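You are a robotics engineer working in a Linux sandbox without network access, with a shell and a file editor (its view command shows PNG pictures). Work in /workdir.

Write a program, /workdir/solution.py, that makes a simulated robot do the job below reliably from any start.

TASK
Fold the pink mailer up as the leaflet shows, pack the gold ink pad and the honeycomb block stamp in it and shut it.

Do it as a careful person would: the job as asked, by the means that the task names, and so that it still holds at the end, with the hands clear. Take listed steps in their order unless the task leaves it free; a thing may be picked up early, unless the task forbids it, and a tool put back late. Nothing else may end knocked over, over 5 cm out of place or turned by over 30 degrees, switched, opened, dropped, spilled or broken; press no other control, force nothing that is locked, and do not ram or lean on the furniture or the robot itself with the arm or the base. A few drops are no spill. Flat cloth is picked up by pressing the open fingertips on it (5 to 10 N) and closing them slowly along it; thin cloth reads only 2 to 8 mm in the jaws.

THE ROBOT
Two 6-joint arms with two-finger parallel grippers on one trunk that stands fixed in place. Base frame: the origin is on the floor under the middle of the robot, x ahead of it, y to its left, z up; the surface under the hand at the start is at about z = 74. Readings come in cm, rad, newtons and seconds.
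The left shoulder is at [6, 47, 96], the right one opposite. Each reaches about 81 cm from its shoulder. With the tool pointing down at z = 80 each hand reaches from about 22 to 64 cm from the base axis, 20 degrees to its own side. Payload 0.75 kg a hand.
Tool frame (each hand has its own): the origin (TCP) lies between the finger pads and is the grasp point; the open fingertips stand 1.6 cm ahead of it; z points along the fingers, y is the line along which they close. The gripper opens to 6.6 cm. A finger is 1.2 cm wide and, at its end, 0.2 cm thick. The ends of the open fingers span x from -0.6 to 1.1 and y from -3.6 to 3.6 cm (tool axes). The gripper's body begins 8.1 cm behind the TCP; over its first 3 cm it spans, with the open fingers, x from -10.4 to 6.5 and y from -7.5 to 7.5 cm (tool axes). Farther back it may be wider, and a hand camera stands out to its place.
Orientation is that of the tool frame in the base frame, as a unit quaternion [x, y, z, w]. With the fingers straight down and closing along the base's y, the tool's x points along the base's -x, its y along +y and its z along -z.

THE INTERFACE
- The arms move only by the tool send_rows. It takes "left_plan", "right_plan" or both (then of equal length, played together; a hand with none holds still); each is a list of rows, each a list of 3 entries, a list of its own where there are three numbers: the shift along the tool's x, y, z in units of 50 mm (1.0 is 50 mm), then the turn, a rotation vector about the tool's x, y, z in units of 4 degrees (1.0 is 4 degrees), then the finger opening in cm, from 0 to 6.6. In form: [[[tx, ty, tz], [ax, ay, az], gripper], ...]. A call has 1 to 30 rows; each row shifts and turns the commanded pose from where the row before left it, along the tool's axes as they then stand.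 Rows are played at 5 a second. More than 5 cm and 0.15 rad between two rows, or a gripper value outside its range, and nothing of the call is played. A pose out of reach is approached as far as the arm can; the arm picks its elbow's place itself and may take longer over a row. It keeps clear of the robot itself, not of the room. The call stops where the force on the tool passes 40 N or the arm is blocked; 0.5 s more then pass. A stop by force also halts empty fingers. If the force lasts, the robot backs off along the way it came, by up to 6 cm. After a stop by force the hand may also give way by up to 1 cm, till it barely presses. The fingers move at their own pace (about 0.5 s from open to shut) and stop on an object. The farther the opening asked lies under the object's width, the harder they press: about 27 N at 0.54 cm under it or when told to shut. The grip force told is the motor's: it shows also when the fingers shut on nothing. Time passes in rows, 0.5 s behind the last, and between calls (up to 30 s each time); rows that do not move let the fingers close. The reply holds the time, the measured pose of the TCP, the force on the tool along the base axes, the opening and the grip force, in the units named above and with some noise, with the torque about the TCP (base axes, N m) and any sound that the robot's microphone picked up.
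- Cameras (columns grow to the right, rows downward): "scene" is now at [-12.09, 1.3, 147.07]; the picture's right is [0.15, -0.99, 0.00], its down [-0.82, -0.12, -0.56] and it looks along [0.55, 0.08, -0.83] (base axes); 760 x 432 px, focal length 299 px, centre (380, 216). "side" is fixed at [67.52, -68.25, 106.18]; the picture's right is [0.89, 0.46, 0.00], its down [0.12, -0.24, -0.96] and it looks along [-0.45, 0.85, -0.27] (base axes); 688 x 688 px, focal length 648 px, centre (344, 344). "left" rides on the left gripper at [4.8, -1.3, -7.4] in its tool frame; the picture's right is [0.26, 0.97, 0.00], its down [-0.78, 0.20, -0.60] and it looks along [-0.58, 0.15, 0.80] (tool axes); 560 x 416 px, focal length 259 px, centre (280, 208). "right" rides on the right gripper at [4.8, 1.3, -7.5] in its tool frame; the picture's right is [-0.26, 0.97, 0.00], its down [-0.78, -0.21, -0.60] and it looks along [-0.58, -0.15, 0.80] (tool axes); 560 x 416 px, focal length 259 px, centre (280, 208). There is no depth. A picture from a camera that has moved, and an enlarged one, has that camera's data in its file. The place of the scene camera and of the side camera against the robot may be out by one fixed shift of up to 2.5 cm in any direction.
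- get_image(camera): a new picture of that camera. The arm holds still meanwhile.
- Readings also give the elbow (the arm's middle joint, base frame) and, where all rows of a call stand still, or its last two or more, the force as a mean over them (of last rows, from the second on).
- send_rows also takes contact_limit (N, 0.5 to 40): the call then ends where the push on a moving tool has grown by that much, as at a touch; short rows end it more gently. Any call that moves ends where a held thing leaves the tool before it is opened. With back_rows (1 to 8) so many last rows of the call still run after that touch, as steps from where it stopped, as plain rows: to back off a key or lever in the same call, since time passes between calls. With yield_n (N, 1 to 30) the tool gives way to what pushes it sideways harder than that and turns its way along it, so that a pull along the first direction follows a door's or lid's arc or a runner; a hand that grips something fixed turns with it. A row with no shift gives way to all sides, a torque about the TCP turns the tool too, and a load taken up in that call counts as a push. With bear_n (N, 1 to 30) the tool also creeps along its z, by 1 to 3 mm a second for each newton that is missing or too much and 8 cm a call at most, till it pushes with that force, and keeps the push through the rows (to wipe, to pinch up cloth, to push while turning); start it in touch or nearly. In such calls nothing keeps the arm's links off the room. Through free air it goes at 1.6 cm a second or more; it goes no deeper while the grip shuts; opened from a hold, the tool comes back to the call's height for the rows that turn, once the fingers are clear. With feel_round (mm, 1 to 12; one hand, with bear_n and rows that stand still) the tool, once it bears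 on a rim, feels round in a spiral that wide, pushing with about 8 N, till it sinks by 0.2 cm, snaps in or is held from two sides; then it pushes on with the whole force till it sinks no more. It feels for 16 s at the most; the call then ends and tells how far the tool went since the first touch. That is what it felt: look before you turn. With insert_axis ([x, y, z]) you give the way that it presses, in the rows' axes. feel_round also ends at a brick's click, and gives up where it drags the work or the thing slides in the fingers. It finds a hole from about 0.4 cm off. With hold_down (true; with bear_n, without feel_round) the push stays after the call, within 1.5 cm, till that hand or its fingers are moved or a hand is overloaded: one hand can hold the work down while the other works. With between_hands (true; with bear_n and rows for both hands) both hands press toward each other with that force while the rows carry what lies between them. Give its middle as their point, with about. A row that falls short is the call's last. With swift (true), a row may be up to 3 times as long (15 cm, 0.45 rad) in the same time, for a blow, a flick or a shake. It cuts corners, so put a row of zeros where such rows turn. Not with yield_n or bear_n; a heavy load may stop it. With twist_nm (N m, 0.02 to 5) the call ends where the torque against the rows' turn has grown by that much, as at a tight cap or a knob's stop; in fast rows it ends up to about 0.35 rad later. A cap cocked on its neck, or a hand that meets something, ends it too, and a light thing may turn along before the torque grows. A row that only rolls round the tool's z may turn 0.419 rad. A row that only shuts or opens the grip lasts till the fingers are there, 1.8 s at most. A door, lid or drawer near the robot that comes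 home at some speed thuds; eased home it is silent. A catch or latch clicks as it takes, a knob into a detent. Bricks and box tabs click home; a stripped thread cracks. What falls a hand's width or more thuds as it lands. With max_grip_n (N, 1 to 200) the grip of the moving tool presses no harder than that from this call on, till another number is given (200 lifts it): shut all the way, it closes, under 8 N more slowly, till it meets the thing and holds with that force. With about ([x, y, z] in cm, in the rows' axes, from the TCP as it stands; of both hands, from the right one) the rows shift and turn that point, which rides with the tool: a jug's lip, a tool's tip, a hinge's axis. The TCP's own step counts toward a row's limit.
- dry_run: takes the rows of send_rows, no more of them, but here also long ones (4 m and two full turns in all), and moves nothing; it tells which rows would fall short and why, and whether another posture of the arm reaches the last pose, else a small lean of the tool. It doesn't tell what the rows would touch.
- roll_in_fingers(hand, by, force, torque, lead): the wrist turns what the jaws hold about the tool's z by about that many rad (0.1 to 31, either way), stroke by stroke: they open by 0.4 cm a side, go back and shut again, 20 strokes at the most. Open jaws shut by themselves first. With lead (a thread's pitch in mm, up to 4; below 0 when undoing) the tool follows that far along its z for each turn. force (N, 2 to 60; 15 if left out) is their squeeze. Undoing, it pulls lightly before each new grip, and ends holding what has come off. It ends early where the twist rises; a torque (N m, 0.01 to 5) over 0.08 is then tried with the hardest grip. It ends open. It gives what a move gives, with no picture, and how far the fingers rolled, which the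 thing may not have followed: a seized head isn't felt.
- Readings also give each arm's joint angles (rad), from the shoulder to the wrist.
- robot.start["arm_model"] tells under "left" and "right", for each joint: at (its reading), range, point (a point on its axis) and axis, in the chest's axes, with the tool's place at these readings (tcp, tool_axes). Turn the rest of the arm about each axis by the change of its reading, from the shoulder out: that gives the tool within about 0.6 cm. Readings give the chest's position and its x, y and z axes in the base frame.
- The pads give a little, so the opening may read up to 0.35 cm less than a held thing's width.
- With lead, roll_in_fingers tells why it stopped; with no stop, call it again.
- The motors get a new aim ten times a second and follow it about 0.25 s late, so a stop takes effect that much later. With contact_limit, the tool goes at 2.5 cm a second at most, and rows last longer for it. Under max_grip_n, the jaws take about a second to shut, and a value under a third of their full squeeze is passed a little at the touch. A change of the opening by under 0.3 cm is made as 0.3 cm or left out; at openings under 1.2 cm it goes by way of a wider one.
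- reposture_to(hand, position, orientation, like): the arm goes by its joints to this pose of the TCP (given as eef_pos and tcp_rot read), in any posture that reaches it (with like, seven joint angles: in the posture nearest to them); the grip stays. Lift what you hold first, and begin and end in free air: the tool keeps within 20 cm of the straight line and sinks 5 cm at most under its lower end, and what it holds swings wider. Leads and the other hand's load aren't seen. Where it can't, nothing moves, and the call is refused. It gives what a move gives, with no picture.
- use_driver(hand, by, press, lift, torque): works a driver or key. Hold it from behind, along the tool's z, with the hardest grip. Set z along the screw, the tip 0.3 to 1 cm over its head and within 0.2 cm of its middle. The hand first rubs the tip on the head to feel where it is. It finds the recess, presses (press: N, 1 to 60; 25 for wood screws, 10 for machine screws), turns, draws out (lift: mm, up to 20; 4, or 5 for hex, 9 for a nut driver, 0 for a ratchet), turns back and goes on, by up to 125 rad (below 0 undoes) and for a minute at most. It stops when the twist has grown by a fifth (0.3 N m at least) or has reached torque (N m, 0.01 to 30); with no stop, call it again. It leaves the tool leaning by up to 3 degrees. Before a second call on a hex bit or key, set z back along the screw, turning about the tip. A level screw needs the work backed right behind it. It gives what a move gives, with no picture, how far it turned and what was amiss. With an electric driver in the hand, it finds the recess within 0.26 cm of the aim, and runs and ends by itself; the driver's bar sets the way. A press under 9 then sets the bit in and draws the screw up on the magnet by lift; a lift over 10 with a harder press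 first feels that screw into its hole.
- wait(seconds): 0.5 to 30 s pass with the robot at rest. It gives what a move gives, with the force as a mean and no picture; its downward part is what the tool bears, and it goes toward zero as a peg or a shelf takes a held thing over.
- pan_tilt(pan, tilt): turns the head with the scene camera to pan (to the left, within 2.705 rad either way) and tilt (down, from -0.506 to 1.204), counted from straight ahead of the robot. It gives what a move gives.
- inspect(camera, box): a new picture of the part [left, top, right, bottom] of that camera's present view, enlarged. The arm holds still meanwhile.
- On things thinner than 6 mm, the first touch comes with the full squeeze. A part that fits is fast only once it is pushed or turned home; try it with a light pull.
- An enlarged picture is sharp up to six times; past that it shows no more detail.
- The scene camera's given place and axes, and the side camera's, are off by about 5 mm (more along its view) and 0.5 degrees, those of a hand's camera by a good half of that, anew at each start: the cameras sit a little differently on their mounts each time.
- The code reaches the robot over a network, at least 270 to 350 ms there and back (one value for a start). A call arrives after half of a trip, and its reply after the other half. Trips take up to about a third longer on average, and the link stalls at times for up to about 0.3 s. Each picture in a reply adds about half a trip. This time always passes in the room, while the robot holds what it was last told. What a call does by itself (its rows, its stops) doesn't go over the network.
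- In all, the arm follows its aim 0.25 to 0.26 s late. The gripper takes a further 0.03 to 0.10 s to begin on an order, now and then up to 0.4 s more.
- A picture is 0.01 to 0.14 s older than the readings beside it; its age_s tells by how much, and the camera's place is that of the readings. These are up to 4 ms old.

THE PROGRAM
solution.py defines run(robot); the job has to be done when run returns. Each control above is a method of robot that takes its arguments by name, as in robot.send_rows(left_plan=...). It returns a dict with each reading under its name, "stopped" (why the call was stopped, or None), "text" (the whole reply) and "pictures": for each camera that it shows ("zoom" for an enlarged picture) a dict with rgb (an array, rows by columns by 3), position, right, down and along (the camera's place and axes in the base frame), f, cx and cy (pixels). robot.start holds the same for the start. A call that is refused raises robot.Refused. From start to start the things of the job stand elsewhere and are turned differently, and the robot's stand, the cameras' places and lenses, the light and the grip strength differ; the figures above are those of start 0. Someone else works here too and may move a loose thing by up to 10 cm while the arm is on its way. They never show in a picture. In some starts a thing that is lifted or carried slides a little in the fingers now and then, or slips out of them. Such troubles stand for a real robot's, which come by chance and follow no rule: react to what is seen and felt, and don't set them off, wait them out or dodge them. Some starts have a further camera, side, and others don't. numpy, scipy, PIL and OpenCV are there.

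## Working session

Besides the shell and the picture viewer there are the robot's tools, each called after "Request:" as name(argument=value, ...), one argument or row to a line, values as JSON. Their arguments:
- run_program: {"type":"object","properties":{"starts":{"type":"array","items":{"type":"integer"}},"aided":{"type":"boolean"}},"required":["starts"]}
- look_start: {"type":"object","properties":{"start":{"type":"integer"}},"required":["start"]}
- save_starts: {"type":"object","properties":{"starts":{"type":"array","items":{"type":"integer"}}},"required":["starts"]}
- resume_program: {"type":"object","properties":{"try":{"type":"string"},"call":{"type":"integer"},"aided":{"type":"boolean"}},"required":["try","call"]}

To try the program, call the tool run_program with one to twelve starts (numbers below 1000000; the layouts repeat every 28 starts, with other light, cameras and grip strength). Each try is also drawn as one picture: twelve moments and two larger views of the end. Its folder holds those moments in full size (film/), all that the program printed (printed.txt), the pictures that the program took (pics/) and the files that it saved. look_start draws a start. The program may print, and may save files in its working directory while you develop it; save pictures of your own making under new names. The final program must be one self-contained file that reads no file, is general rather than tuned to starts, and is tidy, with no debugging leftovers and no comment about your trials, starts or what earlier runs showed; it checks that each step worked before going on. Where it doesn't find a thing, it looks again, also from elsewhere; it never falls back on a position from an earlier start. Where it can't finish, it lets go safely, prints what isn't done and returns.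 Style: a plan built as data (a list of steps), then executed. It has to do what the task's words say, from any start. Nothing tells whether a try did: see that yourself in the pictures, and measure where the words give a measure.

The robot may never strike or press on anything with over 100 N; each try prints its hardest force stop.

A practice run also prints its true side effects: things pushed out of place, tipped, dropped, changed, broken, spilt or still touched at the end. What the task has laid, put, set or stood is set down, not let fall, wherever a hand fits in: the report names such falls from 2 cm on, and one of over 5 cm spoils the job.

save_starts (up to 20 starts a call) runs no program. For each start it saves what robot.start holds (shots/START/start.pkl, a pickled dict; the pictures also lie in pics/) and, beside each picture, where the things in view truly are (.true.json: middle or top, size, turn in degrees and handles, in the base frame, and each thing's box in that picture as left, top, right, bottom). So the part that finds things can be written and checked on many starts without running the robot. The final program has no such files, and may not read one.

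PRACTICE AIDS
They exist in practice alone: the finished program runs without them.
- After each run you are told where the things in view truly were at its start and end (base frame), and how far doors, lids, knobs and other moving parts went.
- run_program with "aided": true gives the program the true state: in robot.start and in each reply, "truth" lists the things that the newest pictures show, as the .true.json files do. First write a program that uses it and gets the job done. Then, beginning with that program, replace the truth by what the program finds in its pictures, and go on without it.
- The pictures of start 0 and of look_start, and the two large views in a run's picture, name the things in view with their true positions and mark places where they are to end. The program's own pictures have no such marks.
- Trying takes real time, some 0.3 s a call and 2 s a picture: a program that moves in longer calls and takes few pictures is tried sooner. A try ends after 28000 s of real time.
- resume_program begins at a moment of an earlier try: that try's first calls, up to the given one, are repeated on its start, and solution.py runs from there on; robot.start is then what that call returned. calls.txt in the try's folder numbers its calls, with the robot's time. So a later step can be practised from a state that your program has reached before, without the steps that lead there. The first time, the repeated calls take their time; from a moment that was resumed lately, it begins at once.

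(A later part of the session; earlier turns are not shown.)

```bash
cd /workdir; ls; ls dev; wc -l dev/*.py; cat dev/p1_motion.py
```

```text
__pycache__
dev
pics
runs
shots
solution.py
start0
a1.png
a2.png
build.sh
c1.py
c2.py
clear.py
e1.py
e2.py
e3.py
e4.py
e5.py
fits.pkl
geom.py
hooks.py
kin.py
lib0.py
m1.png
m2.png
mont.py
p1_motion.py
p2_vision.py
p3_job.py
summ.py
t1.py
t2.py
t3.py
t4.py
t5.py
t6.py
t7.py
t8.py
t9.py
vis0.py
x1.py
x2.py
x3.py
x4.py
x5.py
x6.py
x7.py
    4 dev/c1.py
    8 dev/c2.py
   40 dev/clear.py
   33 dev/e1.py
   16 dev/e2.py
   22 dev/e3.py
   31 dev/e4.py
   23 dev/e5.py
   18 dev/geom.py
   98 dev/hooks.py
   24 dev/kin.py
   89 dev/lib0.py
   14 dev/mont.py
  248 dev/p1_motion.py
  255 dev/p2_vision.py
  334 dev/p3_job.py
   13 dev/summ.py
    7 dev/t1.py
   11 dev/t2.py
   19 dev/t3.py
   31 dev/t4.py
   32 dev/t5.py
   22 dev/t6.py
   22 dev/t7.py
   17 dev/t8.py
   14 dev/t9.py
   83 dev/vis0.py
   16 dev/x1.py
   17 dev/x2.py
   17 dev/x3.py
   14 dev/x4.py
    9 dev/x5.py
   25 dev/x6.py
   10 dev/x7.py
 1636 total
import re
from collections import namedtuple

import cv2
import numpy as np
from scipy.ndimage import map_coordinates
from scipy.optimize import least_squares, minimize
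from scipy.spatial.transform import Rotation

TABLE = 74.0                    # height of the table top (all lengths in cm)
TIP = 1.6                       # fingertips ahead of the TCP
OPEN = 6.6                      # widest opening of a gripper
UP = np.array([0.0, 0.0, 1.0])
JOINTS = [0, 1, 3, 4, 5, 6]     # the six moving joints among the seven that are read
JOINT_LAG = np.radians([0.28, 0.45, 0.5, 0.4, 0.3, 0.4])        # how far friction holds a joint back
JOINT_STIFFNESS = np.array([160.0, 260.0, 180.0, 40.0, 40.0, 15.0])  # N m per rad


class Failed(Exception):
    """A step did not get its result."""


# ---------------------------------------------------------------- geometry

def turn(vector):
    """Rotation matrix of a rotation vector (rad)."""
    return cv2.Rodrigues(np.asarray(vector, float))[0]


def turn_vector(matrix):
    return Rotation.from_matrix(matrix).as_rotvec()


def about(axis, degrees):
    return turn(np.eye(3)["xyz".index(axis)] * np.radians(degrees))


def polar(radius, degrees):
    return radius * np.cos(np.radians(degrees)), radius * np.sin(np.radians(degrees))


def pointing(azimuth, tilt, roll=0.0):
    """Tool axes with the fingers leaning from straight down toward an azimuth; at roll 0 they close level."""
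    return about("z", azimuth) @ about("y", 180 - tilt) @ about("z", roll)


class Frame(namedtuple("Frame", "x y yaw")):
    """A place on the table: origin and turn (degrees) in the base frame."""

    @property
    def axes(self):
        return about("z", self.yaw)

    def world(self, points):
        return np.asarray(points, float) @ self.axes.T + [self.x, self.y, TABLE]

    def local(self, points):
        return (np.asarray(points, float) - [self.x, self.y, TABLE]) @ self.axes


# Where a hand is to be: TCP, tool axes, opening, and the force (N) that it is to put on what it touches.
Goal = namedtuple("Goal", "position axes opening push")


def goal(frame, point, axes, opening=0.0, finger=0, push=(0, 0, 0)):
    """The goal that puts a fingertip (-1, +1, or 0 for midway between the two) on a point of a frame."""
    axes = frame.axes @ axes
    return Goal(frame.world(point) - axes @ [0, finger * opening / 2, TIP], axes, opening,
                frame.axes @ np.asarray(push, float))


# ---------------------------------------------------------------- arms

class Arm:
    """One arm's kinematics. True joint angles are the read ones plus `offset`."""

    def __init__(self, name, start):
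        model = start["arm_model"][name]
        chest = np.array(start["chest position"])
        self.name = name
        self.side = 1 if name == "right" else -1
        self.rest = np.array(model["at"])[JOINTS]
        self.limits = np.array(model["range"])[JOINTS] + [0.06, -0.06]
        self.points = np.array(model["point"])[JOINTS] + chest
        self.joint_axes = np.array([a / np.linalg.norm(a) for a in np.array(model["axis"])[JOINTS]])
        self.tcp = np.array(model["tcp"]) + chest
        self.tool = Rotation.from_matrix(np.array(model["tool_axes"]).T).as_matrix()
        self.offset = np.zeros(6)
        self.mount = np.zeros(6)
        self.read(start)
        self.opening = float(np.clip(self.width, 0, OPEN))
        self.restart()

    def read(self, reply):
        self.angles = np.array(reply[self.name + "_joint angles"])[JOINTS]
        self.reading = (np.array(reply[self.name + "_eef_pos"], float),
                        Rotation.from_quat(reply[self.name + "_tcp_rot"]).as_matrix())
        self.width = reply[self.name + "_gripper_width"]
        self.force = np.array(reply[self.name + "_wrist_force"])

    def restart(self):
        """Go on from where the arm is, as the robot does after a stop."""
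        self.command = self.reading
        self.target = self.angles + self.offset
        self.lead = np.zeros(6)
        self.push = np.zeros(3)

    def forward(self, angles):
        """TCP, tool axes and Jacobian."""
        axes, shift, points, lines = np.eye(3), np.zeros(3), [], []
        for point, axis, change in zip(self.points, self.joint_axes, angles - self.rest):
            points.append(axes @ point + shift)
            lines.append(axes @ axis)
            step = turn(lines[-1] * change)
            axes, shift = step @ axes, step @ (shift - points[-1]) + points[-1]
        tcp, lines = axes @ self.tcp + shift, np.array(lines)
        return tcp, axes @ self.tool, np.vstack([np.cross(lines, tcp - points).T, lines.T])

    def inverse(self, position, axes, angles):
        """Joint angles near the given ones for a pose, and by how much (cm) they miss it."""
        weight = np.array([1, 1, 1, 12, 12, 12])
        for _ in range(80):
            tcp, tool, jacobian = self.forward(angles)
            error = np.r_[position - tcp, turn_vector(axes @ tool.T)] * weight
            if np.linalg.norm(error) < 0.01:
                break
            jacobian = jacobian * weight[:, None]
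            step = np.linalg.solve(jacobian.T @ jacobian + 0.2 * np.eye(6), jacobian.T @ error)
            angles = np.clip(angles + step * min(1, 0.3 / np.abs(step).max()), *self.limits.T)
        return angles, np.linalg.norm(error)

    def posture(self, aim):
        """Joint angles for a goal with the wrist bent the usual way, or None if it is out of reach."""
        heading = np.arctan2(*(aim.position - self.points[0])[1::-1]) * self.joint_axes[0, 2]
        for roll in (0, -2, 2):
            angles, miss = self.inverse(aim.position, aim.axes, np.array([heading, 0.4, 1.6, 0, 1.0, roll]))
            if miss < 0.05 and angles[4] > 0:
                return angles
        return None

    def pose(self):
        """The true TCP and tool axes."""
        return self.forward(self.angles + self.offset)[:2]

    def fingertip(self, finger=0):
        position, axes = self.pose()
        return position + axes @ [0, finger * self.width / 2, TIP]

    def aim(self):
        """The goal that the hand was last given."""
        return Goal(*self.forward(self.target)[:2], self.opening, self.push)

    def row(self, angles, opening, push):
        """The row that leads to true joint angles, allowing for joint friction and for a push."""
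        change = angles - self.target
        self.lead = np.clip(self.lead + 3 * change, -JOINT_LAG, JOINT_LAG)
        self.target, self.opening, self.push = angles, opening, push
        give = self.forward(angles)[2][:3].T @ push / 100 / JOINT_STIFFNESS
        position, axes, _ = self.forward(angles - self.offset + self.lead + give)
        shift = self.command[1].T @ (position - self.command[0])
        rotation = turn_vector(self.command[1].T @ axes)
        shift *= min(1, 4.9 / max(np.linalg.norm(shift), 1e-9))
        rotation *= min(1, 0.148 / max(np.linalg.norm(rotation), 1e-9))
        self.command = (self.command[0] + self.command[1] @ shift, self.command[1] @ turn(rotation))
        return [(shift / 5).tolist(), (np.degrees(rotation) / 4).tolist(), float(np.clip(opening, 0, OPEN))]


class Rig:
    """Moves the arms through goals."""

    def __init__(self, robot):
        self.robot = robot
        self.left, self.right = Arm("left", robot.start), Arm("right", robot.start)
        self.arms = (self.left, self.right)
        self.heard = ""

    def arm(self, side):
        return self.right if side > 0 else self.left

    def take(self, reply):
        for arm in self.arms:
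            arm.read(reply)
        self.heard += reply["text"]
        return reply

    def play(self, tracks, carrying=False, **options):
        """Play lists of (joint angles, opening, push), one list per arm, all of one length."""
        done, length = 0, len(next(iter(tracks.values())))
        tracks = {arm: tracks.get(arm, [(arm.target, arm.opening, arm.push)] * length) for arm in self.arms}
        while done < length:
            before = {arm: dict(vars(arm)) for arm in tracks}
            plans = {arm.name + "_plan": [arm.row(*entry) for entry in track[done:done + 30]]
                     for arm, track in tracks.items()}
            forecast = self.robot.dry_run(**plans)["text"]
            if "short" in forecast or "every row is in reach" not in forecast:
                for arm in tracks:
                    vars(arm).update(before[arm])
                raise Failed(forecast)
            stop = self.take(self.robot.send_rows(**plans, **options))["stopped"]
            if stop:
                for arm in tracks:
                    arm.restart()
                if carrying or "left the tool" not in stop:
                    raise Failed(stop)
            done += int(re.search(r"row (\d+)", stop).group(1)) - 1 if stop else 30

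    def move(self, paths, speed=8.0, **options):
        """Take each hand along straight lines through its goals, in step with the other (speed in cm/s)."""
        last = {arm: arm.aim() for arm in paths}
        angles = {arm: arm.target for arm in paths}
        tracks = {arm: [] for arm in paths}
        for index in range(max(map(len, paths.values()))):
            aims = {arm: path[min(index, len(path) - 1)] for arm, path in paths.items()}
            turns = {arm: turn_vector(last[arm].axes.T @ aims[arm].axes) for arm in paths}
            rows = int(np.ceil(max(max(np.linalg.norm(aims[arm].position - last[arm].position) * 5 / speed,
                                       np.linalg.norm(turns[arm]) / 0.11,
                                       np.linalg.norm(aims[arm].push - last[arm].push) / 5,
                                       abs(aims[arm].opening - last[arm].opening) * 2 / speed, 1)
                                   for arm in paths) - 0.01))
            for arm in paths:
                a, b = last[arm], aims[arm]
                for part in np.arange(1, rows + 1) / rows:
                    angles[arm], miss = arm.inverse(a.position + part * (b.position - a.position),
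                                                    a.axes @ turn(part * turns[arm]), angles[arm])
                    if miss > 0.3:
                        raise Failed(f"the {arm.name} hand cannot reach {np.round(b.position)}")
                    tracks[arm].append((angles[arm], a.opening + part * (b.opening - a.opening),
                                        a.push + part * (b.push - a.push)))
            last = aims
        self.play(tracks, **options)

    def swing(self, aims):
        """Take hands through free air to their goals, joint by joint."""
        ends = {arm: arm.posture(aim) for arm, aim in aims.items()}
        rows = 1
        for arm, end in ends.items():
            if end is None:
                raise Failed(f"the {arm.name} hand cannot reach {np.round(aims[arm].position)}")
            for part in np.linspace(0, 1, 5):
                rate = arm.forward(arm.target + part * (end - arm.target))[2] @ (end - arm.target)
                rows = max(rows, np.linalg.norm(rate[:3]) / 3.5, np.linalg.norm(rate[3:]) / 0.12,
                           np.abs(end - arm.target).max() / 0.15)
        parts = np.linspace(0, 1, int(np.ceil(rows)) + 1)[1:]
        self.play({arm: [(arm.target + part * (end - arm.target), aims[arm].opening, np.zeros(3)) for part in parts]
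                   for arm, end in ends.items()})

    def pause(self, seconds=0.5):
        self.take(self.robot.wait(seconds=seconds))
```

```bash
cd /workdir; cat dev/p3_job.py
```

```text
# ---------------------------------------------------------------- the job

HEAD_TILT = 0.95
FLAT_PLACE = Frame(27.0, 0.0, -90.0)      # the flat blank lies clear of the leaflet here
HALF_WAY = Frame(37.0, 0.0, -90.0)
WORK_PLACE = Frame(41.0, 0.0, -90.0)      # with its lid up it stands clear of the robot's deck here
ROOM = Frame(0.0, 0.0, 0.0)

# Looks at the blank for the calibration, as the right hand takes them:
# azimuth, tilt and roll of the tool, the point looked at (mailer's frame) and the TCP's height over it.
CALIBRATION_LOOKS = [(60, 10, 0, (3, 5), 22), (90, 35, 0, (2, 4), 11), (90, 30, -90, (6, 10), 13),
                     (30, 20, 0, (4, 10), 13), (90, 30, 90, (6, 2), 14), (125, 25, 0, (4, 6), 14),
                     (90, 10, 150, (12, 5), 15), (80, 10, -130, (12, 5), 15)]


class Job:
    def __init__(self, robot):
        self.robot = robot
        self.rig = Rig(robot)
        self.overview = None              # the scene camera, not enlarged
        self.scene_error = np.zeros(6)
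        self.frame = None                 # where the mailer is
        self.views, self.places = [], []

    # ------------------------------------------------ moving

    def at(self, side, x, y, z, azimuth, tilt, roll=0.0, opening=0.0, finger=0, push=(0, 0, 0), nod=0.0):
        """A goal in the mailer's frame, given for its right side and mirrored for the left."""
        axes = pointing(azimuth if side > 0 else 180 - azimuth, tilt, side * roll) @ about("y", nod)
        return goal(self.frame, (side * x, y, z), axes, opening, side * finger, np.multiply(push, (side, 1, 1)))

    def rise(self, arms, height):
        paths = {}
        for arm in arms:
            aim = arm.aim()
            paths[arm] = [aim._replace(position=aim.position + UP * max(0, TABLE + height - aim.position[2]),
                                       push=np.zeros(3))]
        self.rig.move(paths, 12)

    def park(self, arms=None, height=14):
        arms = arms or self.rig.arms
        self.rise(arms, height)
        self.rig.swing({arm: goal(ROOM, (30, -arm.side * 38, 22), pointing(arm.side * 60, 10), arm.opening)
                        for arm in arms})

    # ------------------------------------------------ looking

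    def scene(self, corners):
        """An enlarged scene picture that holds these points: its colours and the camera as told."""
        pixels = self.overview.moved(self.scene_error, self.overview.position).project(corners)
        size = 2 * self.overview.centre
        middle = (pixels.min(0) + pixels.max(0)) / 2
        half = min((np.ptp(pixels, axis=0) / size).max(), 1) * size / 2
        middle = np.clip(middle, half, size - half)
        box = [int(v) for v in np.r_[middle - half, middle + half]]
        picture = self.robot.inspect(camera="scene", box=box)["pictures"]["zoom"]
        return Colours(picture["rgb"]), Camera.of(picture)

    def find_blank(self):
        """Find the flat blank with the scene camera and keep the view for the calibration."""
        colours, told = self.scene(ROOM.world([(15, -45, 0), (15, 45, 0), (70, 0, 0)]))
        frame = search_blank(colours, told.moved(self.scene_error, told.position))
        if frame is None:
            raise Failed("the flat mailer is not to be seen")
        colours, told = self.scene(frame.world(lifted(OUTLINE * 1.15, 0)))
        sighting = match_blank(colours, told.moved(self.scene_error, told.position), frame, frame.world((0, 0, 0)),
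                               np.array([1, 1, 1.5, 0.01, 0.01, 0.04]))
        if sighting is None:
            raise Failed("the mailer's outline is not clear")
        self.places.append(frame)
        self.views.append(View(None, None, told, sighting, len(self.places) - 1))
        self.refit()

    def refit(self):
        self.scene_error, self.places, self.rest = calibrate(self.rig.arms, self.views, self.places)
        self.frame = self.places[-1]

    def look_by_hand(self, arm, looks):
        for azimuth, tilt, roll, point, height in looks:
            axes = pointing(arm.side * azimuth, tilt, arm.side * roll)
            sight = axes @ [-0.35, 0, 0.93]
            position = self.frame.world((arm.side * point[0], point[1], 0)) + sight * height / sight[2]
            position[0] = np.clip(position[0], 27, 46)
            while arm.posture(Goal(position, axes, OPEN, np.zeros(3))) is None and arm.side * position[1] > -30:
                position[1] -= 2 * arm.side
            self.rig.swing({arm: Goal(position, axes, OPEN, np.zeros(3))})
            self.rig.pause()
            picture = self.robot.get_image(camera=arm.name)["pictures"][arm.name]
            told = Camera.of(picture)
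            sighting = match_blank(Colours(picture["rgb"]), hand_camera(arm, arm.angles, told, arm.offset, arm.mount),
                                   self.frame, arm.pose()[0], np.array([1.5, 1.5, 0.7, 0.05, 0.05, 0.05]))
            if sighting is not None:
                self.views.append(View(arm, arm.angles, told, sighting, len(self.places) - 1))
        self.park([arm])
        self.refit()

    # ------------------------------------------------ steps

    def get_ready(self):
        self.park()
        self.robot.pan_tilt(pan=0.0, tilt=HEAD_TILT)
        self.overview = Camera.of(self.robot.get_image(camera="scene")["pictures"]["scene"])

    def calibrate_hands(self):
        self.find_blank()
        for arm in self.rig.arms:
            self.look_by_hand(arm, CALIBRATION_LOOKS)

    def slide(self, spots, places, force=7):
        """Press both hands on the mailer and slide it through places."""
        def hands(frame, z, push):
            return {arm: goal(frame, (arm.side * spots[0], spots[1], z), frame.axes.T @ pointing(arm.side * 70, 30),
                              push=(0, 0, -push)) for arm in self.rig.arms}

        start = self.frame
        self.rig.swing(hands(start, 10, 0))
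        stages = [hands(start, 2, 0), hands(start, 0.6, 0), hands(start, 0.6, force)]
        for place in places:
            stages += [hands(Frame(*(np.array(start) + part * np.subtract(place, start))), 0.6, force)
                       for part in (0.25, 0.5, 0.75, 1)]
            start = place
        stages += [hands(start, 0.6, 0), hands(start, 3, 0)]
        self.rig.move({arm: [stage[arm] for stage in stages] for arm in self.rig.arms}, 5)
        self.frame = start
        self.park()

    def square_blank(self):
        self.slide((12, 9), [self.frame._replace(x=min(self.frame.x, FLAT_PLACE.x + 2)), FLAT_PLACE])
        self.find_blank()

    def go(self, side, goals, speed=5):
        self.rig.move({self.rig.arm(side): goals}, speed)

    def hold(self, side, x, y, azimuth, tilt, roll=0.0, opening=OPEN, force=18):
        """Press the mailer's bottom onto the table with both fingertips."""
        def spot(z, push=0):
            return self.at(side, x, y, z, azimuth, tilt, roll, opening, push=(0, 0, -push))

        self.rig.swing({self.rig.arm(side): spot(12)})
        self.go(side, [spot(2), spot(CARD + 0.6 * np.sin(np.radians(tilt)), force)], 8)

    def drag(self, side, place):
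        """Take the mailer to a place with the hand that presses on it."""
        start, aim = self.frame, self.rig.arm(side).aim()
        point, axes = start.local(aim.position), start.axes.T @ aim.axes
        way = np.r_[np.subtract(place, start)[:2], 0]
        push = 4 * way / max(np.linalg.norm(way), 2) - 10 * UP
        steps = [Frame(*(start + part * np.subtract(place, start))) for part in (0.25, 0.5, 0.75, 1)]
        self.go(side, [Goal(step.world(point), step.axes @ axes, aim.opening, push) for step in steps], 4)
        self.frame = place

    def pry(self, side, y, edge, crease, degrees):
        """Catch a flat flap's edge with one fingertip and carry it up, so that it stays a little raised."""
        def tip(x, z):
            return self.at(side, x, y, z, 180, 8, 90, 5, -1)

        self.rig.swing({self.rig.arm(side): tip(edge + 2, 8)})
        self.go(side, [tip(edge + 1.4, 2), tip(edge + 0.9, -0.25)], 6)
        self.go(side, [tip(edge - 1, -0.25)], 2)
        self.go(side, [tip(edge - 1, 0.9)], 1)
        arc = [np.add(polar(edge - crease - 1, angle), (crease, 0.4)) for angle in np.linspace(20, degrees, 4)]
        self.go(side, [tip(*point) for point in arc], 3)
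        self.go(side, [tip(edge + 2, arc[-1][1])], 8)

    def wall_finger(self, end, x, angle, force=0.0, opening=4.5, yaw=0.0):
        """The right hand with a finger behind the front (-1) or back (+1) wall, and one before it."""
        y, z = polar(np.interp(angle, (90, 130), (4.4, 4.8)), angle)
        roll = 90 - end * np.interp(angle, (20, 90, 160), (0, 90, 90))
        push = polar(force, angle + 90)
        return self.at(1, x, end * (HALF_WIDTH + y), z + np.interp(angle, (0, 15, 90), (0.15, 0.4, 0.2)),
                       180 + end * yaw, np.interp(angle, (0, 20, 110, 160), (45, 52, 52, 40)), roll, opening, -1,
                       (0, end * push[0], push[1]))

    def lift_wall(self, end):
        """Slip a finger under the raised ear and bring its wall upright; press the ear flat, or it would dig in."""
        self.rig.swing({self.rig.right: self.wall_finger(end, 17, 40)})
        self.go(1, [self.wall_finger(end, 16.5, 0), self.wall_finger(end, 11, 0)], 7)
        self.go(1, [self.wall_finger(end, 8.2, 0)], 3)
        self.go(1, [self.wall_finger(end, 8.2, angle, 2.5 + 0.055 * angle) for angle in np.linspace(10, 92, 8)], 4)
        self.go(1, [self.wall_finger(end, 8.8, angle) for angle in (80, 60, 40, 25)]
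                + [self.wall_finger(end, 7.0, 25)], 7)
        self.go(1, [self.wall_finger(end, 7.0, angle, force, opening, yaw) for angle, force, opening, yaw in [
            (50, 2, 4.5, 0), (65, 3, 4.5, 0), (80, 4, 4.5, 0), (86, 4, 0.7, 0), (86, 4, 0.7, 26), (86, 4, 1.6, 26)]], 4)

    def leave_wall(self, end, angles):
        self.go(1, [self.wall_finger(end, 7.8, angle) for angle in angles] + [self.wall_finger(end, 17, angles[-1])], 6)

    def wall_pusher(self, angle, force=0.0, x=7.8):
        """The right hand with its shut fingers on the outside of the back wall."""
        y, z = np.add(polar(5.0, angle), polar(0.3, angle - 90))
        return self.at(1, x, HALF_WIDTH + y, z + 0.15, np.interp(angle, (40, 80, 150), (180, 198, 192)),
                       np.interp(angle, (110, 160), (52, 40)), push=(0, *polar(force, angle + 90)))

    def crease_back_wall(self):
        self.rig.swing({self.rig.right: self.wall_pusher(45, x=18)})
        self.go(1, [self.wall_pusher(25, x=16), self.wall_pusher(25, x=8.3)], 6)
        for angles in ((45, 60, 75), (90, 105), (120, 135), (150, 162)):
            self.go(1, [self.wall_pusher(angle, 0.07 * (angle - 20)) for angle in angles], 4)
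        self.go(1, [self.wall_pusher(angle) for angle in (145, 125, 105, 85)]
                + [self.wall_pusher(70), self.wall_pusher(70, x=17)], 6)

    def crease_front_wall(self):
        self.go(1, [self.wall_finger(-1, 7.5, angle, force, opening, yaw) for angle, force, opening, yaw in [
            (100, 6, 1.8, 10), (110, 7, 2.5, 5), (125, 9, 3.5, 5), (140, 10, 3.5, 10), (152, 11, 3.2, 15),
            (164, 12, 3, 15)]], 4)
        self.go(1, [self.wall_finger(-1, 7.8, angle, 0, 3.5, 10) for angle in (150, 130, 110, 90)]
                + [self.wall_finger(-1, 8, 65), self.wall_finger(-1, 17, 65)], 6)

    def ear_finger(self, side, end, wall, angle, force=0.0):
        """A hand with its shut fingers on the outside of an ear."""
        name = "back" if end > 0 else "front"
        axes, shift = hinged({name: wall, (name + " ear", 1): angle})[name + " ear", 1]
        azimuth = np.interp(angle, (50, 130), (180, 150)) if end > 0 else 180
        return self.at(side, *(axes @ [EAR_X + 4.2, end * (HALF_WIDTH + 3), -0.3] + shift), azimuth,
                       np.interp(angle, (50, 130), (45, 33)), push=force * axes[:, 2])

    def fold_ear(self, side, end, wall):
        start = self.ear_finger(side, end, wall, -50)
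        outside = start._replace(position=start.position + self.frame.axes @ [4 * side, 0, 1])
        self.rig.swing({self.rig.arm(side): outside._replace(position=outside.position + 4 * UP)})
        self.go(side, [outside, start], 7)
        self.go(side, [self.ear_finger(side, end, np.interp(angle, (0, 40), (wall, wall + 8)), angle, 1 + angle / 70)
                       for angle in np.linspace(-25, 150, 12)], 5)
        self.go(side, [self.ear_finger(side, end, wall, angle) for angle in (120, 90, 60, 40)], 7)
        self.rise([self.rig.arm(side)], 12)

    def roll_fingers(self, side, outer, inner, tilt, lift=0.0, squeeze=0.0):
        """A hand with one fingertip on the inner wall and one outside the outer wall (degrees folded)."""
        axes, shift = hinged({("outer", 1): outer, ("top", 1): inner / 2, ("inner", 1): inner / 2})["inner", 1]
        x, _, z = axes @ [INNER_X + 4.9, 0, -0.1] + shift
        span = HALF_LENGTH + 0.3 + z / np.tan(np.radians(outer)) - x
        return self.at(side, x, 0, z + lift, 180, tilt, -90,
                       np.clip(span / np.cos(np.radians(tilt)) - squeeze, 0, OPEN), -1, nod=8)

    def raise_side(self, side):
        """Catch a side flap's edge and carry it up, so that it stays half raised."""
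        def tip(x, z, tilt=8):
            return self.at(side, x, 0, z, 180, tilt, 90, 5, -1)

        def on_edge(angle):
            axes, shift = hinged({("outer", 1): angle, ("top", 1): 0.28 * angle, ("inner", 1): 0.28 * angle})["inner", 1]
            x, _, z = axes @ [SIDE_END - np.interp(angle, (0, 40), (1, 1.5)), 0, 0.1] + shift
            return tip(x, z, np.interp(angle, (5, 40), (8, 25)))

        self.rig.swing({self.rig.arm(side): tip(SIDE_END + 2, 8)})
        self.go(side, [tip(SIDE_END + 1.4, 2), tip(SIDE_END + 0.9, -0.25)], 6)
        self.go(side, [tip(SIDE_END - 1, -0.25)], 2)
        self.go(side, [tip(SIDE_END - 1, 0.9)], 1)
        self.go(side, [on_edge(angle) for angle in np.linspace(8, 40, 5)], 3)
        self.go(side, [on_edge(angle) for angle in np.linspace(48, 80, 5)], 5)
        self.go(side, [tip(12, 14, 25), tip(20, 15, 25)], 8)

    def ear_fingers(self, back, front, lift=0.0, force=0.0):
        """The left hand with the flanks of its fingers on the top edges of the left ears."""
        places = hinged({"back": back, "front": front, ("back ear", 1): 75, ("front ear", 1): 75})
        tips = [places[name, 1][0] @ [EAR_X + 4.9, end * (HALF_WIDTH + 4.6), CARD / 2] + places[name, 1][1]
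                for name, end in (("back ear", 1), ("front ear", -1))]
        x, y, z = np.mean(tips, 0)
        return self.at(-1, x - 2.2, y, z + 0.58 + lift, 180, 74, 0, min(OPEN, tips[0][1] - tips[1][1] - 0.3),
                       push=(0, 0, -force))

    def draw_walls_upright(self, back, front):
        self.rise([self.rig.left], 14)
        above = self.ear_fingers(back, front, 6)
        self.rig.swing({self.rig.left: above._replace(position=above.position + self.frame.axes @ [-3, 0, 2])})
        self.go(-1, [above, self.ear_fingers(back, front, 1)], 6)
        self.go(-1, [self.ear_fingers(back + part * (93 - back), front + part * (93 - front), 0, 4 + 8 * part)
                     for part in (0, 0.33, 0.66, 1)], 2)

    def start_roll(self, side):
        first = self.roll_fingers(side, 37, 18, 6)
        self.rig.swing({self.rig.arm(side): first._replace(position=first.position + self.frame.axes @ [4.5 * side, 0, 5])})
        self.go(side, [first._replace(position=first.position + self.frame.axes @ [3 * side, 0, 0]), first], 6)
        self.go(side, [self.roll_fingers(side, *stage) for stage in
                       ((45, 25, 9), (60, 35, 14), (72, 45, 18), (80, 65, 18))], 4)

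    def finish_roll(self, side):
        self.go(side, [self.roll_fingers(side, *stage) for stage in (
            (85, 90, 15), (86, 110, 10), (86, 130, 2), (87, 145, -3, 0.3), (88, 157, -4, 0.5, 0.2),
            (90, 166, 2, 0.9, 0.5))], 3)
        self.seat_tabs(side)

    def seat_tabs(self, side):
        self.rig.heard = ""
        for _ in range(3):
            for tilt in (6, -11):
                self.go(side, [self.roll_fingers(side, 90, 182, tilt, 1, 1)] * 4, 2)
            if "click" in self.rig.heard:
                break
        self.go(side, [self.at(side, 9, 0, z, 180, 0, -90, 4, nod=8) for z in (3.5, 13)], 6)

    def pack(self, side, item, width, x):
        """Take a thing by its long sides and set it down in the mailer."""
        arm = self.rig.arm(side)

        def hand(frame, point, opening):
            return goal(frame, point, pointing(90, 14, 180), opening)

        self.rig.swing({arm: hand(item, (0, 0, 10), OPEN)})
        self.go(side, [hand(item, (0, 0.2, 3.5), OPEN), hand(item, (0, 0.2, 0.7), OPEN)], 5)
        self.rig.move({arm: [hand(item, (0, 0.2, 0.7), 0)]}, 8, max_grip_n=20)
        self.rig.pause()
        self.go(side, [hand(item, (0, 0.2, 12), 0)], 8)
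        self.rig.swing({arm: hand(self.frame, (side * x, -0.5, 12), 0)})
        self.go(side, [hand(self.frame, (side * x, 0.2, 8), 0), hand(self.frame, (side * x, 0.5, 0.9), 0)], 4)
        self.rig.move({arm: [hand(self.frame, (side * x, 0.5, 0.9), width + 0.6)] * 3}, 20, max_grip_n=200)
        self.go(side, [hand(self.frame, (side * x, 0.2, 3), width + 0.6), hand(self.frame, (side * x, -0.5, 10), width + 0.6)], 5)

    def hold_front_wall(self, side):
        def hand(z, opening, push=0):
            return self.at(side, 2.8, -HALF_WIDTH - 0.2, z, 180, 15, 180, opening, push=(0, 0, -push))

        self.rig.swing({self.rig.arm(side): hand(12, 3)})
        self.go(side, [hand(4, 3), hand(4, 0), hand(4, 0), hand(4, 0), hand(4, 0, 12)], 6)

    def wing_finger(self, side, angle, force=0.0, pinch=False):
        """A hand with its nearer fingertip on the outside of a wing and the other behind the lid."""
        axes, shift = hinged({"back": 88, ("wing", 1): angle})["wing", 1]
        point = axes @ [WING_X + 4.3, LID_Y + 7, -0.1] + shift
        opening = 0 if pinch else np.clip(HALF_WIDTH + 0.9 - point[1], 1, OPEN) if angle > 100 else 5.5
        return self.at(side, *point, np.interp(angle, (20, 90), (205, 180)), 72, 0, opening, 1, force * axes[:, 2])

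    def fold_wing(self, side):
        start = self.wing_finger(side, -25)
        outside = start._replace(position=start.position + self.frame.axes @ [5 * side, 0, 0])
        self.rig.swing({self.rig.arm(side): outside})
        self.go(side, [start], 6)
        for angles in ((0, 15, 30, 45), (60, 75, 90), (105, 120, 135), (150, 165)):
            self.go(side, [self.wing_finger(side, angle, min(1 + angle / 40, 4) * (angle < 130)) for angle in angles], 4)
        self.go(side, [self.wing_finger(side, 178, pinch=True)] * 4, 4)
        self.go(side, [self.wing_finger(side, angle) for angle in (160, 140, 120, 100, 80, 60)], 5)
        self.go(side, [self.at(side, 18, 4, 14, 180, 72, 0, 5.5)], 8)
```

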